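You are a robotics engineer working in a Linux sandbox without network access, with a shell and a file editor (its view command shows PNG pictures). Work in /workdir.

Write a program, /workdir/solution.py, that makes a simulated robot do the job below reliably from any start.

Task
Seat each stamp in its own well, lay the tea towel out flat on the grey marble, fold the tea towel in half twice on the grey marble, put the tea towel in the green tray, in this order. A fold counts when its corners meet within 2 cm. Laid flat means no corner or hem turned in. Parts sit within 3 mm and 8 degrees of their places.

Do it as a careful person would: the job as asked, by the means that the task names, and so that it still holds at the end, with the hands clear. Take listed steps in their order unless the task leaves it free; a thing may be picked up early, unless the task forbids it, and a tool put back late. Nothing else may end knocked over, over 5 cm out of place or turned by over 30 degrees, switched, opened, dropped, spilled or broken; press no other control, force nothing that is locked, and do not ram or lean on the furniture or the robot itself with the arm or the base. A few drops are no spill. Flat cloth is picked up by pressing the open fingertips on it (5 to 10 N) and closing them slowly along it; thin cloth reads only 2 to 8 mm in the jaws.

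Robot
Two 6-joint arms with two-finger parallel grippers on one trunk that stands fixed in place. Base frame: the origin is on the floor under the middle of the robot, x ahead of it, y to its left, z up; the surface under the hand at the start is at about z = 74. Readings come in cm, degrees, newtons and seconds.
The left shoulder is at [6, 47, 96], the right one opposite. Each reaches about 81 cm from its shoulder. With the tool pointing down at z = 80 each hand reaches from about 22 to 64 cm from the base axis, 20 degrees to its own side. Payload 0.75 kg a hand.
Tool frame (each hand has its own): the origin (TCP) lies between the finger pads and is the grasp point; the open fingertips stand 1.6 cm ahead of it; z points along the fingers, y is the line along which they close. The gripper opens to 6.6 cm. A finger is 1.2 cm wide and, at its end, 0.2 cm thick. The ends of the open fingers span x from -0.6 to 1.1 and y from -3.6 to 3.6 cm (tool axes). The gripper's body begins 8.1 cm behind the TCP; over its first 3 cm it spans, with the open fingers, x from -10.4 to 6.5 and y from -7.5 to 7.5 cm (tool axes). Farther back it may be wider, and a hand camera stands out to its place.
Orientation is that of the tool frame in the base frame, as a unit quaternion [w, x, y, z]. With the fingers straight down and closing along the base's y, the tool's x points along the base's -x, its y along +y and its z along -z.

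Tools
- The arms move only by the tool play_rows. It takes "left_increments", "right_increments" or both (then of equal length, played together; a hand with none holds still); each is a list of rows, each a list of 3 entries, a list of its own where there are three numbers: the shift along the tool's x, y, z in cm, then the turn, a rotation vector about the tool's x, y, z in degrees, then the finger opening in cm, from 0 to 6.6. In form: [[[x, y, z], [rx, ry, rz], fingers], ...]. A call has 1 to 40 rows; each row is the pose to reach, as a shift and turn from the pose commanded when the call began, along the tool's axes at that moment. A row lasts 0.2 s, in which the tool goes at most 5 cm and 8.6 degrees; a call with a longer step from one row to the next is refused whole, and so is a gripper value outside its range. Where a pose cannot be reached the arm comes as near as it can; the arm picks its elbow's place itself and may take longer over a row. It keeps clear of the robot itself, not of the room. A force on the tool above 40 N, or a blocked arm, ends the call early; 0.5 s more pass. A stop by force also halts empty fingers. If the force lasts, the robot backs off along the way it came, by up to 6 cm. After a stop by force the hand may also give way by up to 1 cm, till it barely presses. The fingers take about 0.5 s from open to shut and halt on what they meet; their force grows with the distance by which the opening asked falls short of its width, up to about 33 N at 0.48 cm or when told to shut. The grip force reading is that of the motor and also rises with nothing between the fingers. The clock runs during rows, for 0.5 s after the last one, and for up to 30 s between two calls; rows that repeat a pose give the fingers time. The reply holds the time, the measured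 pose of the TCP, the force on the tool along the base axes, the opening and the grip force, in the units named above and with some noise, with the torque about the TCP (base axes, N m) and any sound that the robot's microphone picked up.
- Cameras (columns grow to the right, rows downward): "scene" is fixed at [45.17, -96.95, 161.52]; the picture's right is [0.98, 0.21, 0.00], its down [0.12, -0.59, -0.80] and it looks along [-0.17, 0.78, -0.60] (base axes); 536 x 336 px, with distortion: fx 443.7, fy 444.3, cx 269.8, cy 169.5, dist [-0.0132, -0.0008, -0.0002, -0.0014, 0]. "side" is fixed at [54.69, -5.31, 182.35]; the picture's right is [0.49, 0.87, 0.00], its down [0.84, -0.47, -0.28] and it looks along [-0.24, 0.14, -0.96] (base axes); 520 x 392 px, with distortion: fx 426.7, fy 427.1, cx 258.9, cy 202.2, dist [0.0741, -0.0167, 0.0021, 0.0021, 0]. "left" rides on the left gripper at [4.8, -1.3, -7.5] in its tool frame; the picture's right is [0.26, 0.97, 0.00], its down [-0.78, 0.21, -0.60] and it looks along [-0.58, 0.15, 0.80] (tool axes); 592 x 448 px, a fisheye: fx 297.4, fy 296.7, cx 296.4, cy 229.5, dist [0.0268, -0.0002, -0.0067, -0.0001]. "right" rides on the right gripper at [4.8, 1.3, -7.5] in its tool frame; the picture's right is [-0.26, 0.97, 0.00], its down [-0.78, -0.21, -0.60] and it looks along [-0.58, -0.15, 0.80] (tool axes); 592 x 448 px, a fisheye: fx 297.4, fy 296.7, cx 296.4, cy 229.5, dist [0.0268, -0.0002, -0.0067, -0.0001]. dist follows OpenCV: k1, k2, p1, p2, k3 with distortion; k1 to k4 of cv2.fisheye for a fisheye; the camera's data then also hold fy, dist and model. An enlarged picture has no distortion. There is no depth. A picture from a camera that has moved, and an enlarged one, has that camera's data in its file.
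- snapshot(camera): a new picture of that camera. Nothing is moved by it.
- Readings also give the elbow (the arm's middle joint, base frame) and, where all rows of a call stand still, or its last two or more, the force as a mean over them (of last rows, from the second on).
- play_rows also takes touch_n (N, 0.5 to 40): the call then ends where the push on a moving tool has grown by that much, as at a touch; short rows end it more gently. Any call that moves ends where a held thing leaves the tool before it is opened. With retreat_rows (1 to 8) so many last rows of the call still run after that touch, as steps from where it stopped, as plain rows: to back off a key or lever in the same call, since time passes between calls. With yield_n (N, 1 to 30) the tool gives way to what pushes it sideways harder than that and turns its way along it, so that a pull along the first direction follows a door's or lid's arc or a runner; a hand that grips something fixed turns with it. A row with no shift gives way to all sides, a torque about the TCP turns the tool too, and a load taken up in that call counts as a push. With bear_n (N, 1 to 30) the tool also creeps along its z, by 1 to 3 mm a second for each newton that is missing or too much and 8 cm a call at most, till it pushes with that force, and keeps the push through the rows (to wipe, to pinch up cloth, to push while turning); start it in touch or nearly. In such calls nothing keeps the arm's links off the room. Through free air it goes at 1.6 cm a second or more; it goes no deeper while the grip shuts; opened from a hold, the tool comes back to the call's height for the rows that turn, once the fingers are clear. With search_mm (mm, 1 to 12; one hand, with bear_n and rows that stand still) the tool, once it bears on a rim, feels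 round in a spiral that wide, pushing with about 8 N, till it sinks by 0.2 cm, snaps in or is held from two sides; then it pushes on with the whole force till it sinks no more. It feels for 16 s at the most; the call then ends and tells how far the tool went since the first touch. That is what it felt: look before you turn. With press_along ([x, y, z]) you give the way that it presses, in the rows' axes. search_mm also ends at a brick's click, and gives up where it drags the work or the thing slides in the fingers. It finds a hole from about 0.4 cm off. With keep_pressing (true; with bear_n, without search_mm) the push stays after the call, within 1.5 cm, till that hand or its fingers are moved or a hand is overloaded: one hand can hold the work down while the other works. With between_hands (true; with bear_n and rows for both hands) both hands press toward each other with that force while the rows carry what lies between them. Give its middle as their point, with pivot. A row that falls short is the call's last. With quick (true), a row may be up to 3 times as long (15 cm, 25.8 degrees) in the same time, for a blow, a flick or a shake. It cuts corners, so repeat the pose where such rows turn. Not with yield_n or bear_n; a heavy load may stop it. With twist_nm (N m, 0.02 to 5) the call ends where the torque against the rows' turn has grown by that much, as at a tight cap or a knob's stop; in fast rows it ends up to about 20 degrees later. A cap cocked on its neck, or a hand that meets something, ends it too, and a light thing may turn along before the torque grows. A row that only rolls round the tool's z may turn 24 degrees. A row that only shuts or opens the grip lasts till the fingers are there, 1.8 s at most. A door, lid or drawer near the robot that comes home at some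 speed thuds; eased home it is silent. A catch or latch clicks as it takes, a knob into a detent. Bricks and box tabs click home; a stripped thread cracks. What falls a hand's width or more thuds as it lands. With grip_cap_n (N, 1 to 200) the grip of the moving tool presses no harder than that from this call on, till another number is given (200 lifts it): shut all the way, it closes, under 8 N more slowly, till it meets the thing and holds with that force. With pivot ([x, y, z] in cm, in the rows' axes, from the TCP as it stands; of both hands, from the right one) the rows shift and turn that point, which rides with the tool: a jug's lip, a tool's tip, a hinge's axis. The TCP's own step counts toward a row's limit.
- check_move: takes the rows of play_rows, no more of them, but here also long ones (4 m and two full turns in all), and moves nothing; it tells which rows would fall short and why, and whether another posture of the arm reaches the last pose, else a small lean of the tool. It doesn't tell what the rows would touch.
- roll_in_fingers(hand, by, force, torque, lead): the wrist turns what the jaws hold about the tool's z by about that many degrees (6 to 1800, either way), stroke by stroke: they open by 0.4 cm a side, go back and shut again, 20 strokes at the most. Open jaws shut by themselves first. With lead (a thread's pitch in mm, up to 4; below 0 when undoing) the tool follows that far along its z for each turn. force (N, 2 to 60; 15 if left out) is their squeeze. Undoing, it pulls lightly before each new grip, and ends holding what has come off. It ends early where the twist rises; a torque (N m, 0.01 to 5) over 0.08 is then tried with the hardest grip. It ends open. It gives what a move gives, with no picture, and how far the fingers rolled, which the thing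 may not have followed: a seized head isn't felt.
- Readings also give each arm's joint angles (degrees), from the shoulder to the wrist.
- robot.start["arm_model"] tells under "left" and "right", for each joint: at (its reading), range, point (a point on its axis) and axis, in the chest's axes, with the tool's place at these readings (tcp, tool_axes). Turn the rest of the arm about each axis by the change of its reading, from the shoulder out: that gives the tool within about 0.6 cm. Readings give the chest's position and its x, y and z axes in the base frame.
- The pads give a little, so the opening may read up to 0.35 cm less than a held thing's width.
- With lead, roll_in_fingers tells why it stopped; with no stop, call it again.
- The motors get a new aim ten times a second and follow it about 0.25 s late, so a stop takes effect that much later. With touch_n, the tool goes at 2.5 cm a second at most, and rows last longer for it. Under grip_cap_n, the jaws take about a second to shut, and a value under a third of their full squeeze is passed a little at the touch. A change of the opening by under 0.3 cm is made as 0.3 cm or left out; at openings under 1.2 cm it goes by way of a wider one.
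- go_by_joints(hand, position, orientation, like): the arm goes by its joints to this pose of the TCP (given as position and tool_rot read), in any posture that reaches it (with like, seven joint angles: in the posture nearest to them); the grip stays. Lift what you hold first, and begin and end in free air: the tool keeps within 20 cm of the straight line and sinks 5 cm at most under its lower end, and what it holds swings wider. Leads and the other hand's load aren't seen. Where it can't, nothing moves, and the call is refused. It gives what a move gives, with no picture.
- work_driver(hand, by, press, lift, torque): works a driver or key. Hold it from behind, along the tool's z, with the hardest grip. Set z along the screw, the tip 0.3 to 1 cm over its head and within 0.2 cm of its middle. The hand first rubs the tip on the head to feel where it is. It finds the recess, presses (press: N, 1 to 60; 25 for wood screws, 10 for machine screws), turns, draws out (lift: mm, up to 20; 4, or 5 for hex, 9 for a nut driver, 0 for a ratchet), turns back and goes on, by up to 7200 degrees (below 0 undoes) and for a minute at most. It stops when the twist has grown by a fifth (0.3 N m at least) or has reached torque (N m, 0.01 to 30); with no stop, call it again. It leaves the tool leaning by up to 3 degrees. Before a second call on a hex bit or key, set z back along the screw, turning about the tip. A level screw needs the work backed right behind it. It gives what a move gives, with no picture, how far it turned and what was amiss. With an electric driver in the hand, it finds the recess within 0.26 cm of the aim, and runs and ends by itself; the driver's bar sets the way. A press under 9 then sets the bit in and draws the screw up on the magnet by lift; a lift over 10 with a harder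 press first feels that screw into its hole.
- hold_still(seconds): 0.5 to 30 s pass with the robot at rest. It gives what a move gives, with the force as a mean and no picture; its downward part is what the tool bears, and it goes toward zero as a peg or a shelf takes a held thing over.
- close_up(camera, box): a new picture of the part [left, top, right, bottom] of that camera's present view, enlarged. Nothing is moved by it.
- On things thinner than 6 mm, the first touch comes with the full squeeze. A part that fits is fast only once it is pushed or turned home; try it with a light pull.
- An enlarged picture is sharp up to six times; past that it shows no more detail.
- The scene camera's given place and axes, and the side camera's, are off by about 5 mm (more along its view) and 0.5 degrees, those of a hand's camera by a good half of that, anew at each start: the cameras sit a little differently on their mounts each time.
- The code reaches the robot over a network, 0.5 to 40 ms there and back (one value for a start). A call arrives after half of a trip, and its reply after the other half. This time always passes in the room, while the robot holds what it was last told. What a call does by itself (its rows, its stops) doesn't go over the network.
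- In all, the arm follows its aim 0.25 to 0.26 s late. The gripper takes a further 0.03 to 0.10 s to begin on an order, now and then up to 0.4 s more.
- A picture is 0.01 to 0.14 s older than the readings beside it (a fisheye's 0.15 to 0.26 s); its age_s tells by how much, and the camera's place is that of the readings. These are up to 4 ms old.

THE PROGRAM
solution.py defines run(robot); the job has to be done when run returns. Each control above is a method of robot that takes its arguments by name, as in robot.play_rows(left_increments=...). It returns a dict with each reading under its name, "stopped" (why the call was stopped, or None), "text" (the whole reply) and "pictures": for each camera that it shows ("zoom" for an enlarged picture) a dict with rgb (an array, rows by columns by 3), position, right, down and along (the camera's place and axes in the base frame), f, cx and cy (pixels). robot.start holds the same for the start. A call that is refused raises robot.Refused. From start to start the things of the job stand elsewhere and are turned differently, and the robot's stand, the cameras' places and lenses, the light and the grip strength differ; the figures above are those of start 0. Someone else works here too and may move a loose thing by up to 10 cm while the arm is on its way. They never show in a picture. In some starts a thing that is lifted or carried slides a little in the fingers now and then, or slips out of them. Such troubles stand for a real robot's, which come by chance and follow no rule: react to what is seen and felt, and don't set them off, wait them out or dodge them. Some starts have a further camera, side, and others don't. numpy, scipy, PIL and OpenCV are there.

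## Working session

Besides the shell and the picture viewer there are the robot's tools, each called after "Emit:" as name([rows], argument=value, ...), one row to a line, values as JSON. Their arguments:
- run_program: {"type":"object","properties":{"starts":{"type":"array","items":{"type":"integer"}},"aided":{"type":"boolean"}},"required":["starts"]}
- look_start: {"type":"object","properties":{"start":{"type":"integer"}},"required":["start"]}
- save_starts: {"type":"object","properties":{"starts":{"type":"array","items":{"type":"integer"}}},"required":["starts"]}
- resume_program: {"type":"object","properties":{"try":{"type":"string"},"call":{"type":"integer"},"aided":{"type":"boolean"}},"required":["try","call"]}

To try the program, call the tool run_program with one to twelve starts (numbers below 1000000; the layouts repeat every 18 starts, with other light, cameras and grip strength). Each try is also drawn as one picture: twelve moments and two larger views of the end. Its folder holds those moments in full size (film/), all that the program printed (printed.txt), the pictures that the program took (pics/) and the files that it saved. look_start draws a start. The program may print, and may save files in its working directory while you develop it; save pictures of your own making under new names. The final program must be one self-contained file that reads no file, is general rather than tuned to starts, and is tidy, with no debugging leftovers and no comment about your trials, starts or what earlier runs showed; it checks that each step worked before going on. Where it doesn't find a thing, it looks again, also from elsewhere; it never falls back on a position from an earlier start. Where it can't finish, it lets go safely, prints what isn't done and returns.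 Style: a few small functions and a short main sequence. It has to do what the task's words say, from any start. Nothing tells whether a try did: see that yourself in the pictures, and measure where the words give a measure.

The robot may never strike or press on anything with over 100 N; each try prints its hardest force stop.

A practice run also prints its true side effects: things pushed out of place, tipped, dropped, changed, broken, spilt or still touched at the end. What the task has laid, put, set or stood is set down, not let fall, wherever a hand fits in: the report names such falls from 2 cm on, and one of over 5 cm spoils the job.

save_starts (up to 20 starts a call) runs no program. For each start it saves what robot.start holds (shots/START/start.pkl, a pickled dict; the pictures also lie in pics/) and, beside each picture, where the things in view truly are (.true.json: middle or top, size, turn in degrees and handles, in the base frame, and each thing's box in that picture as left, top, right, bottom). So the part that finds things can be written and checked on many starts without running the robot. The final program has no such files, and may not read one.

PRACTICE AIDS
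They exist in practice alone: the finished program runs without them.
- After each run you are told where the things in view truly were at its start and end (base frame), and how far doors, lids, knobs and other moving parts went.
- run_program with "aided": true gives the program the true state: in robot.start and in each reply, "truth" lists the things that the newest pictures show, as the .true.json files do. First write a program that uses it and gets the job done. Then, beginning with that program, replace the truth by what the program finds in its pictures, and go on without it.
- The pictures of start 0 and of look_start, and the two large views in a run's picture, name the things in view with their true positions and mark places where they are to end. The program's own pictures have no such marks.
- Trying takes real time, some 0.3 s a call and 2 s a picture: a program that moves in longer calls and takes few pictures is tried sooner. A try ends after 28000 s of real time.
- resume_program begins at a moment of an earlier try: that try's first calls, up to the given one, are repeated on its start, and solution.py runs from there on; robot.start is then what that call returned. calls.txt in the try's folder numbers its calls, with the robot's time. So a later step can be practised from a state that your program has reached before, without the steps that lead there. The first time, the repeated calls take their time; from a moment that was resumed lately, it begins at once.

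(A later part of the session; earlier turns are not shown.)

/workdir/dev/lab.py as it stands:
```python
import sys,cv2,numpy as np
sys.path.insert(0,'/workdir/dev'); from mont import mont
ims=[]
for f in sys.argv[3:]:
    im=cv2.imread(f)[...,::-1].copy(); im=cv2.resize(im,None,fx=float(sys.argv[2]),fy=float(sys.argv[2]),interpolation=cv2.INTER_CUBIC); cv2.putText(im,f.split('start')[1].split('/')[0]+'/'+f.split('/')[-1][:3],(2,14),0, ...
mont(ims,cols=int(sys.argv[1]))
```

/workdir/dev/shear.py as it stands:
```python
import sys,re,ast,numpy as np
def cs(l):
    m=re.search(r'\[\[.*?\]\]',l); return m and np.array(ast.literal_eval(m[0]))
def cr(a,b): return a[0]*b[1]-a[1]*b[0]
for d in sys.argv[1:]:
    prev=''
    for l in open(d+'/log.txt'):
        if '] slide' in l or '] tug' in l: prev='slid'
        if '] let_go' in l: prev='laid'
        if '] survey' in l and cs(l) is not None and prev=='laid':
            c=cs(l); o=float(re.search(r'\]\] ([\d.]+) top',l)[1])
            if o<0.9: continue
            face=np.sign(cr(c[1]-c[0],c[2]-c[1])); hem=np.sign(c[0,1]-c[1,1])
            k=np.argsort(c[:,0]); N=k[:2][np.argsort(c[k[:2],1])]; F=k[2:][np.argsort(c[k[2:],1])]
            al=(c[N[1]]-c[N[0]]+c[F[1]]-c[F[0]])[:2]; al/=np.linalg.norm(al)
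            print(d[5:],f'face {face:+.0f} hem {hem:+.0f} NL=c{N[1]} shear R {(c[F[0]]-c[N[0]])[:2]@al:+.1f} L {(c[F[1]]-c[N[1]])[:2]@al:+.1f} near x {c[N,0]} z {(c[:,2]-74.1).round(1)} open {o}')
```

```bash
cd /workdir; python3 dev/brief.py runs/079_start* 2>&1 | cut -c1-420; python3 -W ignore dev/uv.py runs/079_start*; python3 dev/shear.py runs/079_start*
```

```text
runs/079_start46 
  65s SURVEY 0.21 mis17.94 15.78 z[0.0,0.0,0.0,3.4] | 
  72s SURVEY 0.21 mis17.97 15.98 z[0.0,0.0,0.0,3.4] | 
  !pressed [[38.7,4.5,74.1],[42.4,17.3,74.1],[29.1,28.1,74.1],[32.6,19.4,77.4]] 79.9 MAX 25.5 01/23 13.3 9.9 03/1
  L:c0@2.2/w3.4/l1 ok[0.26]; 0.71,1,30; trail 
  !pressed [[52.3,22.6,103.5],[35.0,14.5,75.2],[28.8,6.2,74.1],[47.1,16.3,79.5]] 106.2 MAX 41.1 01/23 34.1 21.6 0
  R:c2@3.7/w3.4/l7 ok[0.23]; span45.7; 
  !pressed [[53.4,40.2,76.5],[42.5,1.5,74.5],[51.0,-10.1,74.1],[30.1,26.7,74.1]] 79.0 MAX 50.4 01/23 40.3 42.3 03
  R:c1@0.9/w3.4/l13 ok[0.2]; 0.63,-1,66; EDGE True span40.1; 
  213s SURVEY 0.97 mis0.96 12.39 z[0.3,0.3,0.0,0.0] | 
  !pressed [[26.2,33.9,74.5],[27.9,-8.3,74.4],[59.6,-7.9,74.1],[56.1,36.3,74.1]] 75.9 MAX 53.5 01/23 42.2 44.3 03
  
  !note: 247.5 play_rows ['right hand out of reach, approached as far as the arm can: row 4 (row 4: joint 2 at it
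  L:c3@20.4/w3.4/l9 R:c0@20.0/w3.4/l38 ok[0.2, 0.2]; 
  284s FOLDED sides [31.24 20.05 31.12 21.  ] misfit 1.5 MAX 31.8 01/23 0.6 1.0 03/12 30.5 31.8 
  !pressed [[27.4,-7.0,74.2],[27.8,-7.3,74.1],[28.2,23.9,74.1],[27.9,23.1,74.3]] 76.5 MAX 31.2 01/23 0.5 0.9 03/1
  L:c3@23.3/w6.4/l1 R:c0@12.8/w6.4/l11 ok[0.35, 0.42]; 
  340s FOLDED sides [20.58 17.34 20.83 14.36] misfit 1.72 MAX 3.7 01/23 1.7 1.6 03/12 2.1 2.0 
  !shut [[27.3,2.2,74.3],[25.8,2.8,74.3],[24.3,4.2,74.1],[25.8,3.5,74.4]] 76.7 MAX 3.6 01/23 1.6 1.7 03/12 2.0 2.
  ok[0.29]; 
  !end [[52.6,43.5,74.6],[52.0,42.2,74.8],[50.9,41.2,74.7],[51.6,42.7,74.9]] 76.8 MAX 2.9 01/23 1.4 1.7 03/12 1.3
  
  !tray  {'centre': [41.4, 49.3, 75.1], 'yaw': -91.0, 'tilt': 0, 'foot_top_z': [74.0, 76.2]}
  END 354 /1080
runs/079_start48 
  64s SURVEY 0.21 mis20.19 20.19 z[0.0,0.0,0.0,1.3] | 
  71s SURVEY 0.21 mis20.17 20.17 z[0.0,0.0,0.0,1.3] | 
  !pressed [[41.6,7.9,74.1],[46.8,20.7,74.1],[35.6,32.8,74.1],[34.1,24.3,75.3]] 81.4 MAX 25.6 01/23 13.8 8.7 03/1
  L:c0@1.7/w3.4/l1 ok[0.29]; 0.82,1,30; trail 
  !pressed [[51.8,23.0,104.4],[39.2,15.9,74.1],[30.5,5.2,74.1],[54.0,22.8,77.4]] 105.6 MAX 41.1 01/23 33.6 29.5 0
  R:c2@4.2/w3.4/l1 ok[0.27]; span45.3; 
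  !pressed [[52.8,39.4,77.6],[38.4,3.4,74.1],[49.5,-11.1,77.0],[30.8,25.9,74.2]] 78.6 MAX 50.6 01/23 38.9 41.6 03
  R:c1@1.1/w3.4/l9 ok[0.27]; 0.65,-1,48; EDGE True span40.1; 
  211s SURVEY 0.97 mis0.77 12.08 z[0.6,0.0,0.1,0.0] | 
  !pressed [[26.5,33.9,74.6],[27.6,-8.6,74.1],[58.4,-9.7,74.2],[57.2,34.7,74.1]] 75.3 MAX 54.0 01/23 42.5 44.4 03
  L:c2@20.2/w3.4/l15 R:c1@20.2/w3.4/l37 ok[0.2, 0.13]; 
  265s FOLDED sides [30.19 19.99 31.99 21.14] misfit 1.54 MAX 32.3 01/23 0.7 1.7 03/12 30.7 31.6 
  !note: 277.2 play_rows ['right hand out of reach, approached as far as the arm can: row 1 (row 1: the arm would
  
  !note: 278.5 play_rows ['right hand out of reach, approached as far as the arm can: row 1 (row 1: the arm would
  
  !TROUBLE the fingers met something beside the towel
  END 278 None
runs/079_start49 
  64s SURVEY 0.21 mis15.92 15.56 z[0.0,0.0,0.0,3.5] | 
  71s SURVEY 0.21 mis15.88 15.44 z[0.0,0.0,0.0,3.5] | 
  !pressed [[42.2,2.7,74.1],[47.1,16.2,74.1],[35.8,28.5,74.1],[44.8,20.9,77.6]] 79.0 MAX 26.6 01/23 14.4 12.3 03/
  L:c0@2.7/w3.4/l1 MISS[0.0]; none; 
  !pressed [[40.8,2.7,74.1],[47.1,16.2,74.1],[36.5,29.1,74.1],[44.9,21.2,77.6]] 78.8 MAX 26.7 01/23 14.9 12.1 03/
  L:c2@0.8/w3.4/l1 ok[0.17]; 0.77,1,-132; trail 
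  !pressed [[31.4,4.9,74.1],[55.6,19.2,75.1],[51.5,24.9,101.1],[37.1,18.5,74.1]] 105.4 MAX 39.2 01/23 28.1 31.3 0
  R:c0@4.6/w3.4/l13 ok[0.36]; span45.0; EDGE False 
  196s SURVEY 0.53 mis20.62 13.28 z[0.3,0.0,1.4,0.4] | 
  !pressed [[54.8,-9.5,74.4],[29.0,23.2,74.1],[52.3,42.0,75.5],[43.4,5.4,74.5]] 78.4 MAX 51.6 01/23 41.7 37.7 03/
  L:c1@0.9/w3.4/l1 ok[0.25]; 0.78,1,-42; trail 
  !pressed [[43.8,16.6,74.2],[51.7,22.1,104.6],[54.9,24.8,76.3],[21.2,6.7,74.1]] 105.5 MAX 45.8 01/23 31.9 38.3 0
  R:c3@3.6/w3.4/l5 ok[0.21]; span45.5; 
  !pressed [[30.1,5.8,74.1],[52.8,39.3,77.9],[30.3,22.7,74.2],[50.9,-8.3,74.1]] 78.4 MAX 47.8 01/23 40.6 37.2 03/
  R:c0@1.3/w3.4/l5 ok[0.17]; 0.83,-1,54; EDGE True span40.5; 
  330s SURVEY 0.97 mis0.69 12.3 z[0.0,0.4,0.0,0.0] | 
  !pressed [[27.2,-9.7,74.1],[25.7,33.3,74.1],[57.0,34.6,74.1],[57.8,-9.4,74.1]] 74.9 MAX 53.4 01/23 43.0 44.0 03
  L:c2@20.3/w3.4/l9 R:c1@20.5/w3.4/l31 ok[0.25, 0.25]; 
  389s FOLDED sides [31.12 20.74 32.06 20.61] misfit 1.43 MAX 32.1 01/23 1.0 0.9 03/12 31.3 31.5 
  !note: 400.5 play_rows ['right hand out of reach, approached as far as the arm can: row 2 (row 2: the arm would
  
  !pressed [[27.8,-7.8,74.7],[27.2,-7.1,74.1],[27.8,23.5,74.1],[27.4,22.7,74.1]] 75.8 MAX 31.3 01/23 1.1 0.9 03/1
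  L:c0@22.9/w6.4/l1 R:c2@11.6/w6.4/l8 ok[0.34, 0.38]; 
  446s FOLDED sides [20.46 17.26 22.44 14.68] misfit 1.8 MAX 2.1 01/23 1.8 0.9 03/12 1.4 0.6 
  !shut [[25.0,2.5,74.1],[26.6,2.0,74.7],[26.5,1.5,75.0],[25.8,2.1,75.0]] 76.5 MAX 2.0 01/23 1.8 0.9 03/12 1.3 0.
  ok[0.29]; 
  !end [[49.6,38.7,74.5],[50.2,39.9,75.1],[50.8,40.3,75.2],[50.1,39.5,75.4]] 76.9 MAX 2.1 01/23 1.5 1.1 03/12 1.3
  
  !tray  {'centre': [40.9, 48.0, 75.1], 'yaw': -95.0, 'tilt': 0, 'foot_top_z': [74.0, 76.2]}
  END 460 /1429
runs/079_start51 
  63s SURVEY 0.2 mis16.87 15.49 z[0.0,0.0,0.0,3.1] | 
  70s SURVEY 0.2 mis16.88 15.53 z[0.0,0.0,0.0,3.1] | 
  !pressed [[42.2,2.0,74.1],[44.4,13.3,74.1],[32.2,27.3,74.1],[35.3,17.5,77.1]] 79.8 MAX 27.2 01/23 11.5 10.7 03/
  L:c0@3.0/w3.4/l1 MISS[0.0]; 
  !pressed [[42.6,2.2,74.1],[44.6,13.4,74.1],[32.1,27.1,74.1],[35.0,17.2,76.9]] 79.6 MAX 27.0 01/23 11.4 10.7 03/
  L:c0@2.8/w4.2/l1 ok[0.2]; 0.66,1,36; trail 
  !pressed [[52.4,24.6,91.7],[34.4,7.3,74.4],[45.7,0.6,74.1],[50.5,22.9,91.1]] 106.4 MAX 30.5 01/23 30.4 28.4 03/
  R:c1@3.8/w3.4/l22 MISS[0.0]; 
  !pressed [[52.7,24.6,91.5],[33.6,8.6,74.2],[44.7,1.4,74.1],[50.6,22.9,90.9]] 106.2 MAX 30.3 01/23 30.3 27.9 03/
  R:c1@4.1/w4.4/l25 ok[0.36]; span45.1; EDGE False 
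  226s SURVEY 0.49 mis12.14 1.61 z[0.1,0.0,0.0,0.0] | 
  !pressed [[44.5,30.3,74.2],[55.6,-9.5,74.1],[42.5,-7.4,74.1],[42.0,36.4,74.1]] 76.2 MAX 47.9 01/23 41.3 43.8 03
  R:c2@1.5/w3.4/l1 ok[0.28]; 0.89,-1,90; 
  !pressed [[44.6,30.3,74.2],[53.6,-10.1,74.1],[43.4,-6.5,77.3],[42.3,36.3,74.1]] 78.6 MAX 47.8 01/23 41.4 42.9 0
  L:c3@2.0/w3.4/l0 ok[0.28]; 0.76,1,-90; span40.6; 
  298s SURVEY 0.97 mis0.87 11.92 z[0.6,0.0,0.0,0.2] | 
  !pressed [[56.7,34.8,74.7],[57.8,-9.3,74.1],[26.6,-9.1,74.1],[26.1,34.2,74.2]] 75.2 MAX 53.8 01/23 44.1 43.3 03
  L:c0@20.4/w3.4/l5 R:c3@20.2/w3.4/l33 ok[0.2, 0.24]; 
  357s FOLDED sides [31.12 20.98 31.63 20.53] misfit 1.13 MAX 31.8 01/23 0.7 1.4 03/12 30.9 31.7 
  !pressed [[28.0,23.6,74.8],[28.1,23.4,74.2],[27.7,-7.8,74.4],[26.6,-6.8,74.5]] 76.0 MAX 31.4 01/23 0.6 1.5 03/1
  L:c1@22.4/w6.4/l1 R:c3@12.4/w6.4/l9 ok[0.32, 0.44]; 
  408s FOLDED sides [20.36 15.24 20.56 16.44] misfit 1.26 MAX 2.1 01/23 1.0 2.1 03/12 2.1 1.2 
  !shut [[25.5,1.4,75.0],[25.3,2.0,74.4],[25.3,3.2,74.1],[26.9,2.0,74.1]] 77.4 MAX 2.0 01/23 0.9 2.0 03/12 1.8 1.
  ok[0.32]; 
  !end [[52.9,42.7,75.4],[52.1,42.2,74.9],[50.9,41.8,74.5],[51.9,43.4,74.5]] 76.9 MAX 2.4 01/23 1.1 1.9 03/12 1.5
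  
  !tray  None
  END 422 /1283
runs/079_start90 
  64s SURVEY 0.24 mis18.45 18.45 z[0.0,0.0,0.0,2.7] | 
  !stamps []
  
  320s SURVEY 0.24 mis18.42 18.42 z[0.0,0.0,0.0,2.7] | slide 
  337s SURVEY 0.29 mis12.16 9.79 z[0.0,0.0,0.0,1.1] | 
  !pressed [[35.6,3.8,74.1],[45.1,18.5,74.1],[33.4,34.6,74.1],[33.8,21.5,75.3]] 79.2 MAX 30.9 01/23 17.5 13.2 03/
  R:c0@4.3/w5.5/l16 ok[0.3]; 
  !note: 367.0 play_rows ['stopped in row 15 (right hand): the force on the tool passed its limit at 40 N (the re
  
  !the arms were held up; starting anew
  
  388s SURVEY 0.25 mis17.64 17.64 z[0.6,0.0,-15.0,0.5] | none; 
  !pressed [[36.2,-2.8,74.7],[35.2,12.2,74.1],[19.8,8.0,59.1],[36.1,-0.2,74.6]] 81.8 MAX 25.1 01/23 15.0 23.9 03/
  L:c1@4.4/w5.5/l1 ok[0.23]; trail 
  435s SURVEY 0.26 mis13.59 12.75 z[0.0,3.0,0.0,0.0] | 
  !TROUBLE the towel could not be laid flat
  END 435 /858
runs/079_start91 
  !the oblong stamp was not seen standing where it was expected; looking again
  
  !stamps []
  
  328s SURVEY 0.21 mis18.87 18.87 z[0.0,0.0,0.0,1.5] | 
  !pressed [[41.8,16.0,74.1],[45.8,30.3,74.1],[33.0,41.7,74.1],[35.0,32.3,75.6]] 81.6 MAX 27.2 01/23 14.8 9.7 03/
  L:c0@2.5/w3.4/l0 ok[0.24]; 0.8,1,30; trail 
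  !pressed [[51.4,27.0,105.7],[44.4,9.1,74.1],[23.5,7.0,74.1],[49.0,27.6,76.5]] 105.7 MAX 46.7 01/23 37.0 32.9 03
  R:c2@3.3/w3.4/l9 ok[0.24]; span45.8; 
  !pressed [[53.1,50.2,78.4],[29.5,16.7,74.0],[51.4,-0.2,74.3],[30.6,34.3,74.3]] 78.4 MAX 50.6 01/23 41.2 40.3 03
  R:c1@0.9/w3.4/l32 ok[0.22]; 0.7,-1,48; EDGE True span40.7; 
  456s SURVEY 0.98 mis0.83 12.16 z[0.8,0.4,0.2,0.0] | 
  !pressed [[26.2,44.0,74.9],[27.0,0.8,74.1],[58.2,0.0,74.3],[56.8,44.3,74.1]] 75.1 MAX 54.4 01/23 43.2 44.3 03/1
  R:c1@1.4/w3.4/l1 ok[0.27]; 0.73,-1,84; tug 
  497s SURVEY 0.83 mis4.08 12.41 z[0.7,1.0,0.1,0.0] | 
  !pressed [[20.3,30.6,74.8],[39.2,-8.6,75.1],[57.7,-0.5,74.2],[49.9,40.7,74.1]] 78.2 MAX 50.5 01/23 43.5 41.9 03
  L:c2@20.3/w3.4/l1 R:c1@20.4/w3.4/l21 ok[0.19, 0.24]; 
  553s FOLDED sides [29.74 19.88 31.24 20.97] misfit 1.63 MAX 31.8 01/23 6.1 1.4 03/12 31.0 26.3 
  !pressed [[23.3,22.8,74.7],[28.8,20.2,74.6],[54.8,21.8,74.1],[54.0,23.0,74.1]] 77.1 MAX 31.5 01/23 6.1 1.4 03/1
  L:c1@6.6/w6.4/l1 R:c1@18.7/w6.4/l9 ok[0.41, 0.35]; 
  603s FOLDED sides [19.09 14.54 22.5  17.12] misfit 2.24 MAX 4.0 01/23 2.3 2.3 03/12 2.6 2.0 
  !shut [[25.6,24.4,74.6],[25.5,22.3,74.2],[24.1,20.8,74.1],[26.1,22.0,74.1]] 77.2 MAX 3.9 01/23 2.1 2.3 03/12 2.
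  ok[0.3]; 
  !end [[28.2,46.7,75.0],[30.5,46.7,74.9],[32.3,46.0,75.7],[30.8,46.7,74.6]] 76.9 MAX 4.2 01/23 2.3 2.0 03/12 2.6
  
  !tray  {'centre': [39.2, 56.6, 75.1], 'yaw': -83.0, 'tilt': 0, 'foot_top_z': [74.0, 76.2]}
  END 617 /1325
runs/079_start92 
  !stamps []
  
  314s SURVEY 0.2 mis16.51 16.51 z[0.0,0.0,0.0,2.5] | 
  !pressed [[39.0,15.1,74.1],[43.9,29.3,74.1],[32.1,39.6,74.1],[33.2,30.9,76.7]] 79.7 MAX 25.5 01/23 15.0 9.1 03/
  L:c0@2.1/w3.4/l1 ok[0.25]; 0.6,1,24; trail 
  !pressed [[51.6,27.3,104.3],[40.5,16.0,74.1],[31.7,1.8,74.6],[55.3,28.4,78.0]] 105.9 MAX 43.9 01/23 34.1 35.7 0
  R:c2@3.9/w3.4/l3 ok[0.28]; span45.3; 
  !pressed [[52.6,49.2,77.4],[35.3,14.5,74.1],[51.6,-0.7,75.4],[30.8,36.3,74.1]] 79.0 MAX 50.0 01/23 38.9 42.5 03
  R:c1@1.4/w3.4/l34 MISS[0.0]; 
  !pressed [[52.5,49.2,77.3],[34.5,14.8,74.3],[51.6,-0.7,75.4],[30.8,36.3,74.1]] 78.9 MAX 49.9 01/23 38.9 42.5 03
  R:c1@1.9/w4.2/l37 ok[0.22]; 0.78,-1,60; EDGE True span39.7; 
  475s SURVEY 0.92 mis1.33 12.1 z[0.0,0.5,0.3,0.0] | 
  !pressed [[25.1,40.3,74.1],[25.3,0.6,74.1],[56.6,0.0,74.4],[53.1,43.2,74.1]] 75.8 MAX 51.2 01/23 39.7 43.3 03/1
  R:c1@2.1/w3.4/l1 ok[0.25]; 0.78,-1,84; tug 
  511s SURVEY 0.77 mis4.76 12.3 z[0.1,1.0,0.3,0.0] | 
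  !pressed [[20.1,24.9,74.2],[38.2,-9.6,75.1],[55.9,-0.4,74.4],[45.2,39.0,74.1]] 78.0 MAX 49.1 01/23 39.0 40.8 03
  L:c2@19.7/w3.4/l0 R:c0@16.2/w3.4/l15 ok[0.25, 0.28]; 
  567s FOLDED sides [30.27 20.21 31.26 20.76] misfit 1.37 MAX 31.8 01/23 0.4 1.5 03/12 31.3 31.6 
  !pressed [[24.2,23.5,74.2],[24.4,23.1,74.1],[55.7,21.6,74.5],[55.1,23.0,74.4]] 76.8 MAX 31.6 01/23 0.5 1.5 03/1
  L:c3@12.1/w6.4/l1 R:c2@22.1/w6.4/l11 ok[0.36, 0.36]; 
  616s FOLDED sides [19.83 14.94 23.57 16.4 ] misfit 2.43 MAX 5.0 01/23 1.1 2.8 03/12 2.8 4.8 
  !shut [[25.8,24.5,74.1],[26.6,23.8,74.3],[24.1,19.7,74.3],[26.1,21.7,74.1]] 77.7 MAX 5.1 01/23 1.1 2.8 03/12 2.
  ok[0.28]; 
  !end [[29.5,45.6,74.6],[29.5,46.8,74.5],[34.1,45.5,76.0],[31.1,46.9,74.5]] 77.4 MAX 5.0 01/23 1.2 3.6 03/12 2.1
  
  !tray  {'centre': [39.6, 56.7, 75.1], 'yaw': -78.0, 'tilt': 0, 'foot_top_z': [74.0, 76.2]}
  END 630 /1539
runs/079_start93 
  63s SURVEY 0.21 mis18.31 18.31 z[0.0,0.0,0.0,0.0] | 
  70s SURVEY 0.21 mis18.39 18.39 z[0.0,0.0,0.0,0.0] | 
  !pressed [[42.0,1.0,74.1],[45.0,14.7,74.1],[32.0,25.9,74.1],[31.2,15.6,74.1]] 82.6 MAX 26.8 01/23 14.0 10.3 03/
  L:c0@2.7/w3.4/l1 ok[0.25]; 0.76,1,36; trail 
  !pressed [[52.7,23.5,105.3],[41.8,9.0,74.1],[26.1,4.4,74.1],[52.2,22.7,78.3]] 106.0 MAX 45.2 01/23 36.1 32.2 03
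  R:c2@3.9/w3.4/l5 ok[0.2]; span45.4; 
  !pressed [[53.9,40.4,77.9],[29.2,7.3,74.0],[54.1,-10.6,75.3],[31.7,24.9,74.1]] 78.6 MAX 51.1 01/23 41.5 42.0 03
  R:c1@0.7/w3.4/l5 ok[0.26]; 0.79,-1,48; EDGE True span40.7; 
  204s SURVEY 0.98 mis1.07 12.32 z[1.0,0.0,0.4,0.0] | slide 
  226s SURVEY 0.99 mis9.1 12.79 z[0.8,0.0,0.6,0.0] | 
  !pressed [[26.0,34.2,75.0],[27.5,-8.6,74.1],[58.4,-9.0,74.7],[56.6,34.9,74.1]] 75.0 MAX 54.0 01/23 42.8 43.9 03
  L:c3@19.7/w3.4/l7 R:c0@20.1/w3.4/l31 ok[0.22, 0.24]; 
  284s FOLDED sides [31.2  20.69 31.22 20.69] misfit 1.03 MAX 31.2 01/23 1.0 0.8 03/12 30.4 31.0 
  !pressed [[27.7,-6.9,76.2],[28.3,-6.6,75.6],[28.5,23.9,74.1],[28.5,23.1,74.3]] 76.2 MAX 30.9 01/23 0.9 0.8 03/1
  L:c3@22.9/w6.4/l1 R:c0@11.9/w6.4/l13 ok[0.33, 0.36]; 
  338s FOLDED sides [20.83 16.75 20.67 15.27] misfit 1.27 MAX 2.5 01/23 0.7 1.9 03/12 1.6 1.8 
  !shut [[26.8,1.7,74.1],[26.2,2.2,74.2],[24.7,3.1,74.4],[26.1,2.4,75.4]] 76.4 MAX 2.5 01/23 0.8 1.9 03/12 1.6 1.
  ok[0.32]; 
  !end [[50.7,43.6,74.5],[50.2,43.2,74.7],[49.4,42.1,75.3],[50.1,43.6,75.8]] 76.2 MAX 2.1 01/23 0.7 1.7 03/12 1.4
  
  !tray  None
  END 353 /1127
runs/079_start95 
  64s SURVEY 0.23 mis20.47 20.47 z[0.0,0.0,0.0,0.1] | 
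  71s SURVEY 0.23 mis20.42 20.42 z[0.0,0.0,0.0,0.1] | 
  !pressed [[43.1,0.0,74.1],[46.3,14.8,74.1],[33.3,25.6,74.1],[31.4,11.6,74.2]] 82.4 MAX 27.4 01/23 15.1 14.1 03/
  L:c0@2.4/w3.4/l1 ok[0.27]; 0.85,1,36; trail 
  !pressed [[51.8,22.9,105.0],[37.7,6.3,75.3],[29.6,-1.0,74.3],[47.5,23.4,76.7]] 105.8 MAX 44.8 01/23 36.8 30.4 0
  R:c2@3.8/w3.4/l1 ok[0.23]; span45.3; 
  !pressed [[53.1,39.3,78.0],[28.6,6.0,74.0],[52.2,-11.0,76.2],[29.6,23.5,74.1]] 78.8 MAX 50.3 01/23 41.5 41.3 03
  R:c1@1.1/w3.4/l0 ok[0.19]; 0.75,-1,48; EDGE True span40.4; 
  211s SURVEY 0.97 mis0.77 12.39 z[0.0,0.0,0.5,0.0] | 
  !pressed [[26.3,33.3,74.1],[26.4,-8.9,74.1],[57.3,-10.4,74.6],[57.0,33.8,74.1]] 75.1 MAX 53.6 01/23 42.2 44.2 0
  L:c3@19.9/w3.4/l9 R:c1@17.5/w3.4/l31 ok[0.19, 0.19]; 
  270s FOLDED sides [31.73 19.78 30.89 21.22] misfit 1.71 MAX 31.7 01/23 0.7 0.9 03/12 30.9 31.5 
  !note: 282.4 play_rows ['right hand out of reach, approached as far as the arm can: row 2 (row 2: the arm would
  
  !note: 283.3 play_rows ['right hand out of reach, approached as far as the arm can: row 2 (row 2: the arm would
  
  !TROUBLE the fingers met something beside the towel
  END 283 None
runs/079_start97 
  65s SURVEY 0.2 mis20.46 20.46 z[0.0,0.0,0.0,4.0] | 
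  72s SURVEY 0.2 mis20.97 20.97 z[0.0,0.0,0.0,4.0] | 
  !pressed [[43.0,1.9,74.1],[48.3,15.3,74.1],[36.4,26.2,74.1],[38.7,15.9,78.1]] 81.1 MAX 25.2 01/23 14.4 11.3 03/
  L:c0@1.5/w3.4/l1 ok[0.23]; 0.84,1,24; trail 
  !pressed [[51.9,22.9,105.3],[38.1,11.6,74.1],[28.7,-2.2,74.1],[51.5,21.9,77.4]] 106.1 MAX 46.3 01/23 35.9 33.3 
  R:c2@4.2/w3.4/l1 ok[0.23]; span45.3; 
  !pressed [[53.1,39.3,78.4],[29.4,5.4,74.0],[53.4,-11.0,75.9],[29.8,23.3,74.1]] 79.1 MAX 50.4 01/23 41.6 41.7 03
  R:c1@1.0/w3.4/l1 ok[0.2]; 0.81,-1,54; EDGE True span40.4; 
  208s SURVEY 0.98 mis1.18 12.28 z[0.8,0.0,0.6,0.0] | 
  !pressed [[26.5,33.3,74.9],[27.4,-8.3,74.1],[58.7,-9.0,74.8],[57.1,35.2,74.1]] 75.5 MAX 53.2 01/23 41.6 44.2 03
  
  !note: 240.4 play_rows ['right hand out of reach, approached as far as the arm can: row 3 (row 3: joint 2 at it
  L:c2@20.0/w3.4/l13 R:c0@20.2/w3.4/l34 ok[0.2, 0.17]; 
  277s FOLDED sides [31.51 19.66 30.91 21.09] misfit 1.8 MAX 31.7 01/23 0.8 0.6 03/12 30.8 31.7 
  !note: 289.1 play_rows ['right hand out of reach, approached as far as the arm can: row 2 (row 2: the arm would
  
  !note: 299.2 play_rows ['right hand out of reach, approached as far as the arm can: row 2 (row 2: joint 2 at it
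  
  !note: 299.9 play_rows ['right hand out of reach, approached as far as the arm can: row 1 (row 1: joint 2 at it
  
  !note: 300.7 play_rows ['right hand out of reach, approached as far as the arm can: row 1 (row 1: joint 2 at it
  
  !pressed [[28.2,-7.4,74.8],[28.5,-7.8,74.1],[29.1,23.1,74.1],[29.2,22.6,74.3]] 76.1 MAX 30.9 01/23 0.9 0.5 03/1
  L:c1@23.6/w6.4/l3 R:c3@11.8/w6.4/l9 ok[0.35, 0.38]; 
  330s FOLDED sides [20.86 17.41 20.75 15.51] misfit 1.78 MAX 3.9 01/23 3.8 0.7 03/12 0.4 3.3 
  !shut [[27.5,0.5,74.2],[24.3,2.4,74.2],[27.1,0.4,74.3],[27.9,0.4,74.5]] 76.8 MAX 4.1 01/23 3.7 0.8 03/12 0.5 3.
  ok[0.23]; 
  !end [[51.4,41.5,74.6],[49.9,38.4,74.6],[51.7,41.5,74.8],[51.6,42.2,74.9]] 77.2 MAX 4.2 01/23 3.4 0.7 03/12 0.8
  
  !tray  {'centre': [40.4, 47.6, 75.1], 'yaw': -89.0, 'tilt': 0, 'foot_top_z': [74.0, 76.2]}
  END 345 /965
runs/079_start98 
  64s SURVEY 0.21 mis16.55 16.55 z[0.0,0.0,0.0,2.9] | 
  71s SURVEY 0.21 mis16.53 16.53 z[0.0,0.0,0.0,2.9] | 
  !pressed [[39.1,-8.1,74.1],[41.7,5.4,74.1],[28.4,16.1,74.1],[32.5,9.1,76.9]] 79.8 MAX 26.5 01/23 13.7 8.6 03/12
  L:c0@2.6/w3.4/l11 ok[0.27]; 0.85,1,30; trail 
  !pressed [[52.0,22.7,104.4],[36.4,15.0,74.1],[30.6,-0.1,74.1],[53.4,22.7,77.6]] 105.8 MAX 43.5 01/23 34.9 32.4 
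  R:c2@3.5/w3.4/l1 ok[0.27]; span45.3; EDGE False 
  174s SURVEY 0.63 mis23.23 23.23 z[3.9,0.3,2.6,0.1] | 
  !pressed [[52.0,29.3,78.0],[38.8,-9.0,74.4],[44.3,-21.1,76.7],[29.7,18.4,74.0]] 78.7 MAX 51.0 01/23 40.7 42.2 0
  L:c3@1.6/w3.4/l0 ok[0.24]; 0.7,1,-60; trail 
  !pressed [[52.9,30.3,82.2],[38.0,-1.8,77.6],[36.8,20.6,74.2],[53.9,20.4,104.4]] 105.9 MAX 38.3 01/23 35.7 34.7 
  R:c1@5.6/w3.4/l5 ok[0.39]; span45.2; EDGE False 
  276s SURVEY 0.53 mis8.58 8.58 z[0.0,1.7,0.1,2.5] | 
  !TROUBLE the towel could not be laid flat
  END 276 /845
runs/079_start99 
  64s SURVEY 0.2 mis17.23 17.23 z[0.0,0.0,0.0,3.3] | 
  72s SURVEY 0.2 mis17.23 17.23 z[0.0,0.0,0.0,3.3] | 
  !pressed [[39.0,7.8,74.1],[43.0,22.6,74.1],[29.7,32.1,74.1],[35.5,23.5,77.4]] 79.4 MAX 26.0 01/23 15.3 10.9 03/
  L:c0@1.3/w3.4/l1 ok[0.23]; 0.65,1,30; trail 
  !pressed [[51.3,22.4,105.0],[32.6,13.9,74.1],[28.9,2.1,74.1],[53.6,20.3,77.6]] 106.1 MAX 43.2 01/23 37.1 30.9 0
  R:c2@3.3/w3.4/l1 ok[0.23]; span45.3; EDGE False 
  176s SURVEY 0.48 mis15.84 15.84 z[1.3,0.0,0.6,0.7] | 
  !pressed [[55.2,39.7,75.4],[44.3,-1.1,74.1],[53.7,-10.1,74.7],[29.1,25.3,74.0]] 77.0 MAX 49.8 01/23 42.3 43.1 0
  L:c3@1.8/w3.4/l0 ok[0.23]; 0.71,1,-54; trail 
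  !pressed [[57.6,19.3,79.3],[35.4,2.2,74.0],[32.4,20.8,74.1],[52.7,22.0,104.3]] 106.3 MAX 40.1 01/23 28.5 36.4 0
  R:c1@0.7/w3.4/l1 MISS[0.0]; 
  !pressed [[57.4,19.2,79.1],[36.6,2.1,74.1],[32.6,20.5,74.1],[52.8,22.0,104.2]] 106.2 MAX 39.6 01/23 27.4 36.3 0
  R:c1@1.0/w4.4/l3 ok[0.79]; span45.1; 
  !pressed [[30.0,30.5,74.1],[47.6,-6.7,74.1],[38.2,2.4,74.2],[54.4,38.3,77.7]] 79.2 MAX 45.7 01/23 41.2 39.5 03/
  R:c2@0.4/w3.4/l5 ok[0.24]; 0.65,-1,60; EDGE True span40.5; 
  324s SURVEY 0.97 mis2.19 12.16 z[0.6,1.6,0.0,0.0] | 
  !TROUBLE the towel could not be laid flat
  END 324 /952
079/46 f+1 h+1 O  e -0.4 -0.4 s -0.4 +0.9 z 0.0/0.1 0.0/0.1 | F2 d +1.6 +1.4 m -1.5 h +1.4 e' -0.7 -0.7 MAX 3.7/3.7 | tray d +1.3 +1.5 m -0.9 h +1.0 e' -0.6 -0.7 MAX 2.9/2.9
079/48 f+1 h+1 O  e +0.1 -0.4 s +0.7 +1.6 z 0.7/0.7 0.0/0.1
079/49 f-1 h-1 O  e -0.5 +0.3 s -0.6 -0.8 z 0.6/0.0 0.0/0.0 | F2 d +1.6 +0.6 m +0.4 h -0.5 e' -0.7 -0.7 MAX 1.9/2.1 | tray d +1.2 +0.8 m +0.6 h -0.5 e' -0.6 -0.7 MAX 2.0/2.1
079/51 f-1 h+1 O  e -1.1 -0.0 s -0.9 -0.1 z 0.3/0.4 0.1/0.8 | F2 d +1.6 +0.0 m -1.0 h -0.9 e' -1.3 -0.7 MAX 2.1/2.1 | tray d +1.6 +0.5 m -0.1 h -1.1 e' -1.0 -0.8 MAX 2.2/2.4
079/91 f+1 h+1 R  e -2.8 -1.2 s +5.5 +0.7 z 0.5/0.6 0.0/0.0 | F2 d +2.0 +0.0 m +0.3 h -2.0 e' -1.2 -2.2 MAX 3.9/4.0 | tray d +0.7 +0.0 m +0.4 h -2.2 e' -1.5 -2.3 MAX 4.2/4.2
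079/92 f+1 h+1 R  e -0.3 -1.4 s +0.2 +0.5 z 0.0/0.0 0.5/0.3 | F2 d +2.0 -0.8 m +1.2 h -3.4 e' -1.9 -0.7 MAX 5.0/5.0 | tray d +1.4 -1.2 m -0.0 h -3.1 e' -3.0 +0.0 MAX 4.8/5.0
079/93 f+1 h+1 OS e -0.3 -0.0 s +0.1 +0.8 z 1.5/2.4 0.0/0.2 | F2 d +0.6 +1.4 m -1.1 h +0.9 e' -0.4 -0.7 MAX 2.5/2.5 | tray d +0.4 +1.5 m -0.6 h +0.7 e' -0.5 -0.7 MAX 2.0/2.1
079/95 f+1 h+1 O  e -0.7 -0.2 s +0.2 +0.8 z 0.0/0.0 0.0/0.3
079/97 f+1 h+1 O  e -0.3 +0.0 s -0.3 +0.6 z 0.0/0.7 0.0/0.2 | F2 d +3.2 +0.7 m +1.2 h -1.2 e' -2.0 +0.0 MAX 3.9/3.9 | tray d +3.1 +0.7 m +1.9 h -1.0 e' -1.5 +0.1 MAX 4.2/4.2
079_start46 face +1 hem +1 NL=c0 shear R -0.9 L +0.4 near x [28.2 26.1] z [0.3 0.3 0.  0. ] open 0.97
079_start48 face +1 hem +1 NL=c0 shear R -1.3 L -0.2 near x [28.  26.4] z [0.6 0.  0.1 0. ] open 0.97
079_start49 face -1 hem -1 NL=c1 shear R -0.2 L +0.3 near x [28.  25.7] z [0.  0.4 0.  0. ] open 0.97
079_start51 face -1 hem +1 NL=c3 shear R -0.5 L -0.2 near x [27.2 26. ] z [0.6 0.  0.  0.2] open 0.97
079_start91 face +1 hem +1 NL=c0 shear R -1.5 L -0.8 near x [28.1 26.2] z [0.8 0.4 0.2 0. ] open 0.98
079_start92 face +1 hem +1 NL=c0 shear R -2.1 L +1.3 near x [26.3 25.1] z [0.  0.5 0.3 0. ] open 0.92
079_start93 face +1 hem +1 NL=c0 shear R -1.3 L -0.4 near x [27.2 26.6] z [1.  0.  0.4 0. ] open 0.98
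079_start95 face +1 hem +1 NL=c0 shear R -1.4 L +0.4 near x [26.7 26.1] z [0.  0.  0.5 0. ] open 0.97
079_start97 face +1 hem +1 NL=c0 shear R -1.2 L +1.0 near x [27.7 26.5] z [0.8 0.  0.6 0. ] open 0.98
079_start99 face -1 hem +1 NL=c3 shear R +4.4 L +2.3 near x [27.5 25.5] z [0.6 1.6 0.  0. ] open 0.97
```

```bash
cd /workdir; for s in 46 49 51 93 97 92; do echo == $s; awk '/CHECKPOINT half/{f=1} f' runs/079_start$s/log.txt | grep -v "CHECK\|note\|find_tray" | cut -c1-230 | head -9; done
```

```text
== 46
[293s/831] come_down left spot [47.9  8.2] yaw 1 z miss 0.9
[301s/859] come_down right spot [29.5  7.9] yaw 1 z miss 0.9
    pressed [[27.4,-7.0,74.2],[27.8,-7.3,74.1],[28.2,23.9,74.1],[27.9,23.1,74.3]] 76.5 MAX 31.2 01/23 0.5 0.9 03/12 30.1 31.2
[313s/932] pinch left spot [47.9  8.2] miss [-0.2 -0.3  0.1] lean 1 w 6.4 gap 0.36 roll -0.11 nearest c3 23.3 
[312s/0] pinch right spot [29.5  7.9] miss [0.1 0.3 0.3] lean 11 w 6.4 gap 0.42 roll 0.09 nearest c0 12.8 [[27.0,-4.3,74.2],[27.6,-4.7,74.1],[28.9,21.9,74.1],[28.6,21.2,74.2]]
[314s/942] lift True [0.35, 0.42] [[27.1,-4.4,74.2],[27.7,-4.9,74.1],[28.9,21.9,74.1],[28.6,21.2,74.2]] 0.41 top 77.4
[334s/1045] let_go left right [[26.5,2.2,74.3],[24.9,2.9,74.3],[23.5,4.3,74.1],[24.9,3.6,74.4]] 0.26 top 76.6
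[340s/1055] see_folded sides [20.58 17.34 20.83 14.36] misfit 1.72 [[26.5,2.2,74.3],[24.9,2.9,74.3],[23.5,4.3,74.1],[24.9,3.6,74.4]] 0.26 top 76.6 MAX 3.7 01/23 1.7 1.6 03/12 2.1 2.0
    shut [[27.3,2.2,74.3],[25.8,2.8,74.3],[24.3,4.2,74.1],[25.8,3.5,74.4]] 76.7 MAX 3.6 01/23 1.6 1.7 03/12 2.0 2.1
== 49
[397s/1211] come_down left spot [46.9  8. ] yaw 1 z miss 0.7
[407s/1241] come_down right spot [28.5  7.7] yaw 1 z miss 1.7
    pressed [[27.8,-7.8,74.7],[27.2,-7.1,74.1],[27.8,23.5,74.1],[27.4,22.7,74.1]] 75.8 MAX 31.3 01/23 1.1 0.9 03/12 30.5 30.6
[419s/1295] pinch left spot [46.9  8. ] miss [-0.1 -0.2  0.3] lean 1 w 6.4 gap 0.38 roll -0.18 nearest c0 22.9 
[419s/0] pinch right spot [28.5  7.7] miss [0.5 0.7 0.3] lean 8 w 6.4 gap 0.4 roll 0.33 nearest c2 11.6 [[28.0,-5.2,74.7],[27.4,-4.3,74.1],[27.3,19.9,74.2],[27.8,20.8,74.2]]
[420s/1300] lift True [0.34, 0.38] [[28.1,-5.4,74.7],[27.6,-4.5,74.1],[26.9,19.8,74.2],[27.6,20.8,74.2]] 0.42 top 77.4
[440s/1377] let_go left right [[24.5,2.7,74.1],[26.1,2.0,74.7],[26.0,1.5,75.0],[25.4,2.2,75.0]] 0.26 top 76.5
[446s/1384] see_folded sides [20.46 17.26 22.44 14.68] misfit 1.8 [[24.5,2.7,74.1],[26.1,2.0,74.7],[26.0,1.5,75.0],[25.4,2.2,75.0]] 0.26 top 76.5 MAX 2.1 01/23 1.8 0.9 03/12 1.4 0.6
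    shut [[25.0,2.5,74.1],[26.6,2.0,74.7],[26.5,1.5,75.0],[25.8,2.1,75.0]] 76.5 MAX 2.0 01/23 1.8 0.9 03/12 1.3 0.6
== 51
[366s/1063] come_down left spot [46.4  8.4] yaw 2 z miss 1.0
[374s/1094] come_down right spot [28.  8.] yaw 2 z miss 0.8
    pressed [[28.0,23.6,74.8],[28.1,23.4,74.2],[27.7,-7.8,74.4],[26.6,-6.8,74.5]] 76.0 MAX 31.4 01/23 0.6 1.5 03/12 30.4 31.2
[381s/1145] pinch left spot [46.4  8.4] miss [-0.  -0.3 -0. ] lean 1 w 6.4 gap 0.36 roll -0.31 nearest c1 22.4 
[381s/0] pinch right spot [28.  8.] miss [0.  0.4 0.3] lean 9 w 6.4 gap 0.72 roll 0.34 nearest c3 12.4 [[28.2,21.5,74.8],[28.3,21.4,74.2],[27.7,-5.0,74.4],[26.7,-4.0,74.5]]
[382s/1153] lift True [0.32, 0.44] [[28.1,21.4,74.8],[28.2,21.4,74.2],[27.6,-4.8,74.5],[26.4,-3.0,74.3]] 0.41 top 77.9
[402s/1245] let_go left right [[24.4,1.5,74.9],[24.4,2.2,74.2],[24.6,3.4,74.1],[26.2,2.1,74.1]] 0.26 top 77.2
[408s/1256] see_folded sides [20.36 15.24 20.56 16.44] misfit 1.26 [[24.4,1.5,74.9],[24.4,2.2,74.2],[24.6,3.4,74.1],[26.2,2.1,74.1]] 0.26 top 77.2 MAX 2.1 01/23 1.0 2.1 03/12 2.1 1.2
    shut [[25.5,1.4,75.0],[25.3,2.0,74.4],[25.3,3.2,74.1],[26.9,2.0,74.1]] 77.4 MAX 2.0 01/23 0.9 2.0 03/12 1.8 1.2
== 93
[293s/930] come_down left spot [47.8  8.7] yaw 1 z miss 1.0
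[301s/955] come_down right spot [29.4  8.3] yaw 1 z miss 0.8
    pressed [[27.7,-6.9,76.2],[28.3,-6.6,75.6],[28.5,23.9,74.1],[28.5,23.1,74.3]] 76.2 MAX 30.9 01/23 0.9 0.8 03/12 30.1 30.5
[311s/996] pinch left spot [47.8  8.7] miss [-0.1 -0.1  0.1] lean 1 w 6.4 gap 0.35 roll -0.05 nearest c3 22.9 
[311s/0] pinch right spot [29.4  8.3] miss [0.2 0.3 0.2] lean 13 w 6.4 gap 0.37 roll 0.32 nearest c0 11.9 [[27.3,-2.9,76.2],[28.1,-3.3,75.8],[28.2,21.4,74.1],[28.3,20.7,74.3]]
[312s/1001] lift True [0.33, 0.36] [[27.4,-3.2,76.3],[28.1,-3.6,75.8],[28.2,21.5,74.1],[28.2,20.8,74.3]] 0.42 top 77.5
[332s/1089] let_go left right [[26.2,1.8,74.1],[25.6,2.2,74.2],[24.1,3.2,74.4],[25.5,2.5,75.4]] 0.26 top 76.2
[338s/1097] see_folded sides [20.83 16.75 20.67 15.27] misfit 1.27 [[26.2,1.8,74.1],[25.6,2.2,74.2],[24.1,3.2,74.4],[25.5,2.5,75.4]] 0.26 top 76.2 MAX 2.5 01/23 0.7 1.9 03/12 1.6 1.8
    shut [[26.8,1.7,74.1],[26.2,2.2,74.2],[24.7,3.1,74.4],[26.1,2.4,75.4]] 76.4 MAX 2.5 01/23 0.8 1.9 03/12 1.6 1.8
== 97
[286s/753] come_down left spot [49.   7.3] yaw 0 z miss 1.0
[296s/794] come_down right spot [30.6  7.3] yaw 0 z miss 2.0
    pressed [[28.2,-7.4,74.8],[28.5,-7.8,74.1],[29.1,23.1,74.1],[29.2,22.6,74.3]] 76.1 MAX 30.9 01/23 0.9 0.5 03/12 30.0 30.9
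[308s/843] pinch left spot [49.   7.3] miss [ 0.2 -0.1  0. ] lean 3 w 6.4 gap 0.35 roll 0.17 nearest c1 23.6 
[308s/0] pinch right spot [30.6  7.3] miss [0.8 1.1 0.2] lean 9 w 6.4 gap 0.38 roll 1.12 nearest c3 11.8 [[28.5,-4.2,74.6],[29.1,-5.2,74.1],[28.9,20.6,74.1],[29.0,20.0,74.3]]
[309s/848] lift True [0.35, 0.38] [[28.5,-4.2,74.6],[29.1,-5.2,74.1],[28.6,20.4,74.1],[28.7,19.9,74.3]] 0.41 top 77.6
[324s/931] let_go left right [[27.3,0.5,74.1],[24.1,2.5,74.2],[26.6,0.3,74.2],[27.3,0.3,74.4]] 0.26 top 76.5
[330s/939] see_folded sides [20.86 17.41 20.75 15.51] misfit 1.78 [[27.3,0.5,74.1],[24.1,2.5,74.2],[26.6,0.3,74.2],[27.3,0.3,74.4]] 0.26 top 76.5 MAX 3.9 01/23 3.8 0.7 03/12 0.4 3.3
    shut [[27.5,0.5,74.2],[24.3,2.4,74.2],[27.1,0.4,74.3],[27.9,0.4,74.5]] 76.8 MAX 4.1 01/23 3.7 0.8 03/12 0.5 3.4
== 92
[576s/1339] come_down left spot [39.7 22.3] yaw 91 z miss 1.0
[584s/1352] come_down right spot [39.8  3.9] yaw 91 z miss 0.9
    pressed [[24.2,23.5,74.2],[24.4,23.1,74.1],[55.7,21.6,74.5],[55.1,23.0,74.4]] 76.8 MAX 31.6 01/23 0.5 1.5 03/12 30.9 31.3
[595s/1401] pinch left spot [39.7 22.3] miss [-0.2 -0.2  0.2] lean 1 w 6.4 gap 0.36 roll -0.03 nearest c3 12.1 
[595s/0] pinch right spot [39.8  3.9] miss [0.3 0.3 0.3] lean 11 w 6.4 gap 0.42 roll -0.27 nearest c2 22.1 [[27.4,24.0,74.1],[27.4,23.5,74.2],[53.0,22.1,74.5],[51.5,23.7,74.4]]
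[596s/1406] lift True [0.36, 0.36] [[27.4,24.0,74.1],[27.4,23.4,74.2],[53.0,22.0,74.6],[51.4,23.6,74.4]] 0.4 top 77.8
[609s/1483] let_go left right [[25.8,24.6,74.1],[26.6,23.9,74.4],[24.0,19.9,74.3],[26.0,21.8,74.1]] 0.26 top 77.7
[616s/1493] see_folded sides [19.83 14.94 23.57 16.4 ] misfit 2.43 [[25.8,24.6,74.1],[26.6,23.9,74.4],[24.0,19.9,74.3],[26.0,21.8,74.1]] 0.26 top 77.7 MAX 5.0 01/23 1.1 2.8 03/12 2.8 4.8
    shut [[25.8,24.5,74.1],[26.6,23.8,74.3],[24.1,19.7,74.3],[26.1,21.7,74.1]] 77.7 MAX 5.1 01/23 1.1 2.8 03/12 2.8 4.8
```

```bash
cd /workdir; python3 dev/lab.py 4 2 $(for s in 46 49 51 93 97 92; do ls runs/079_start$s/dbg/*see_folded.jpg; done)
```

```text
(no output)
```

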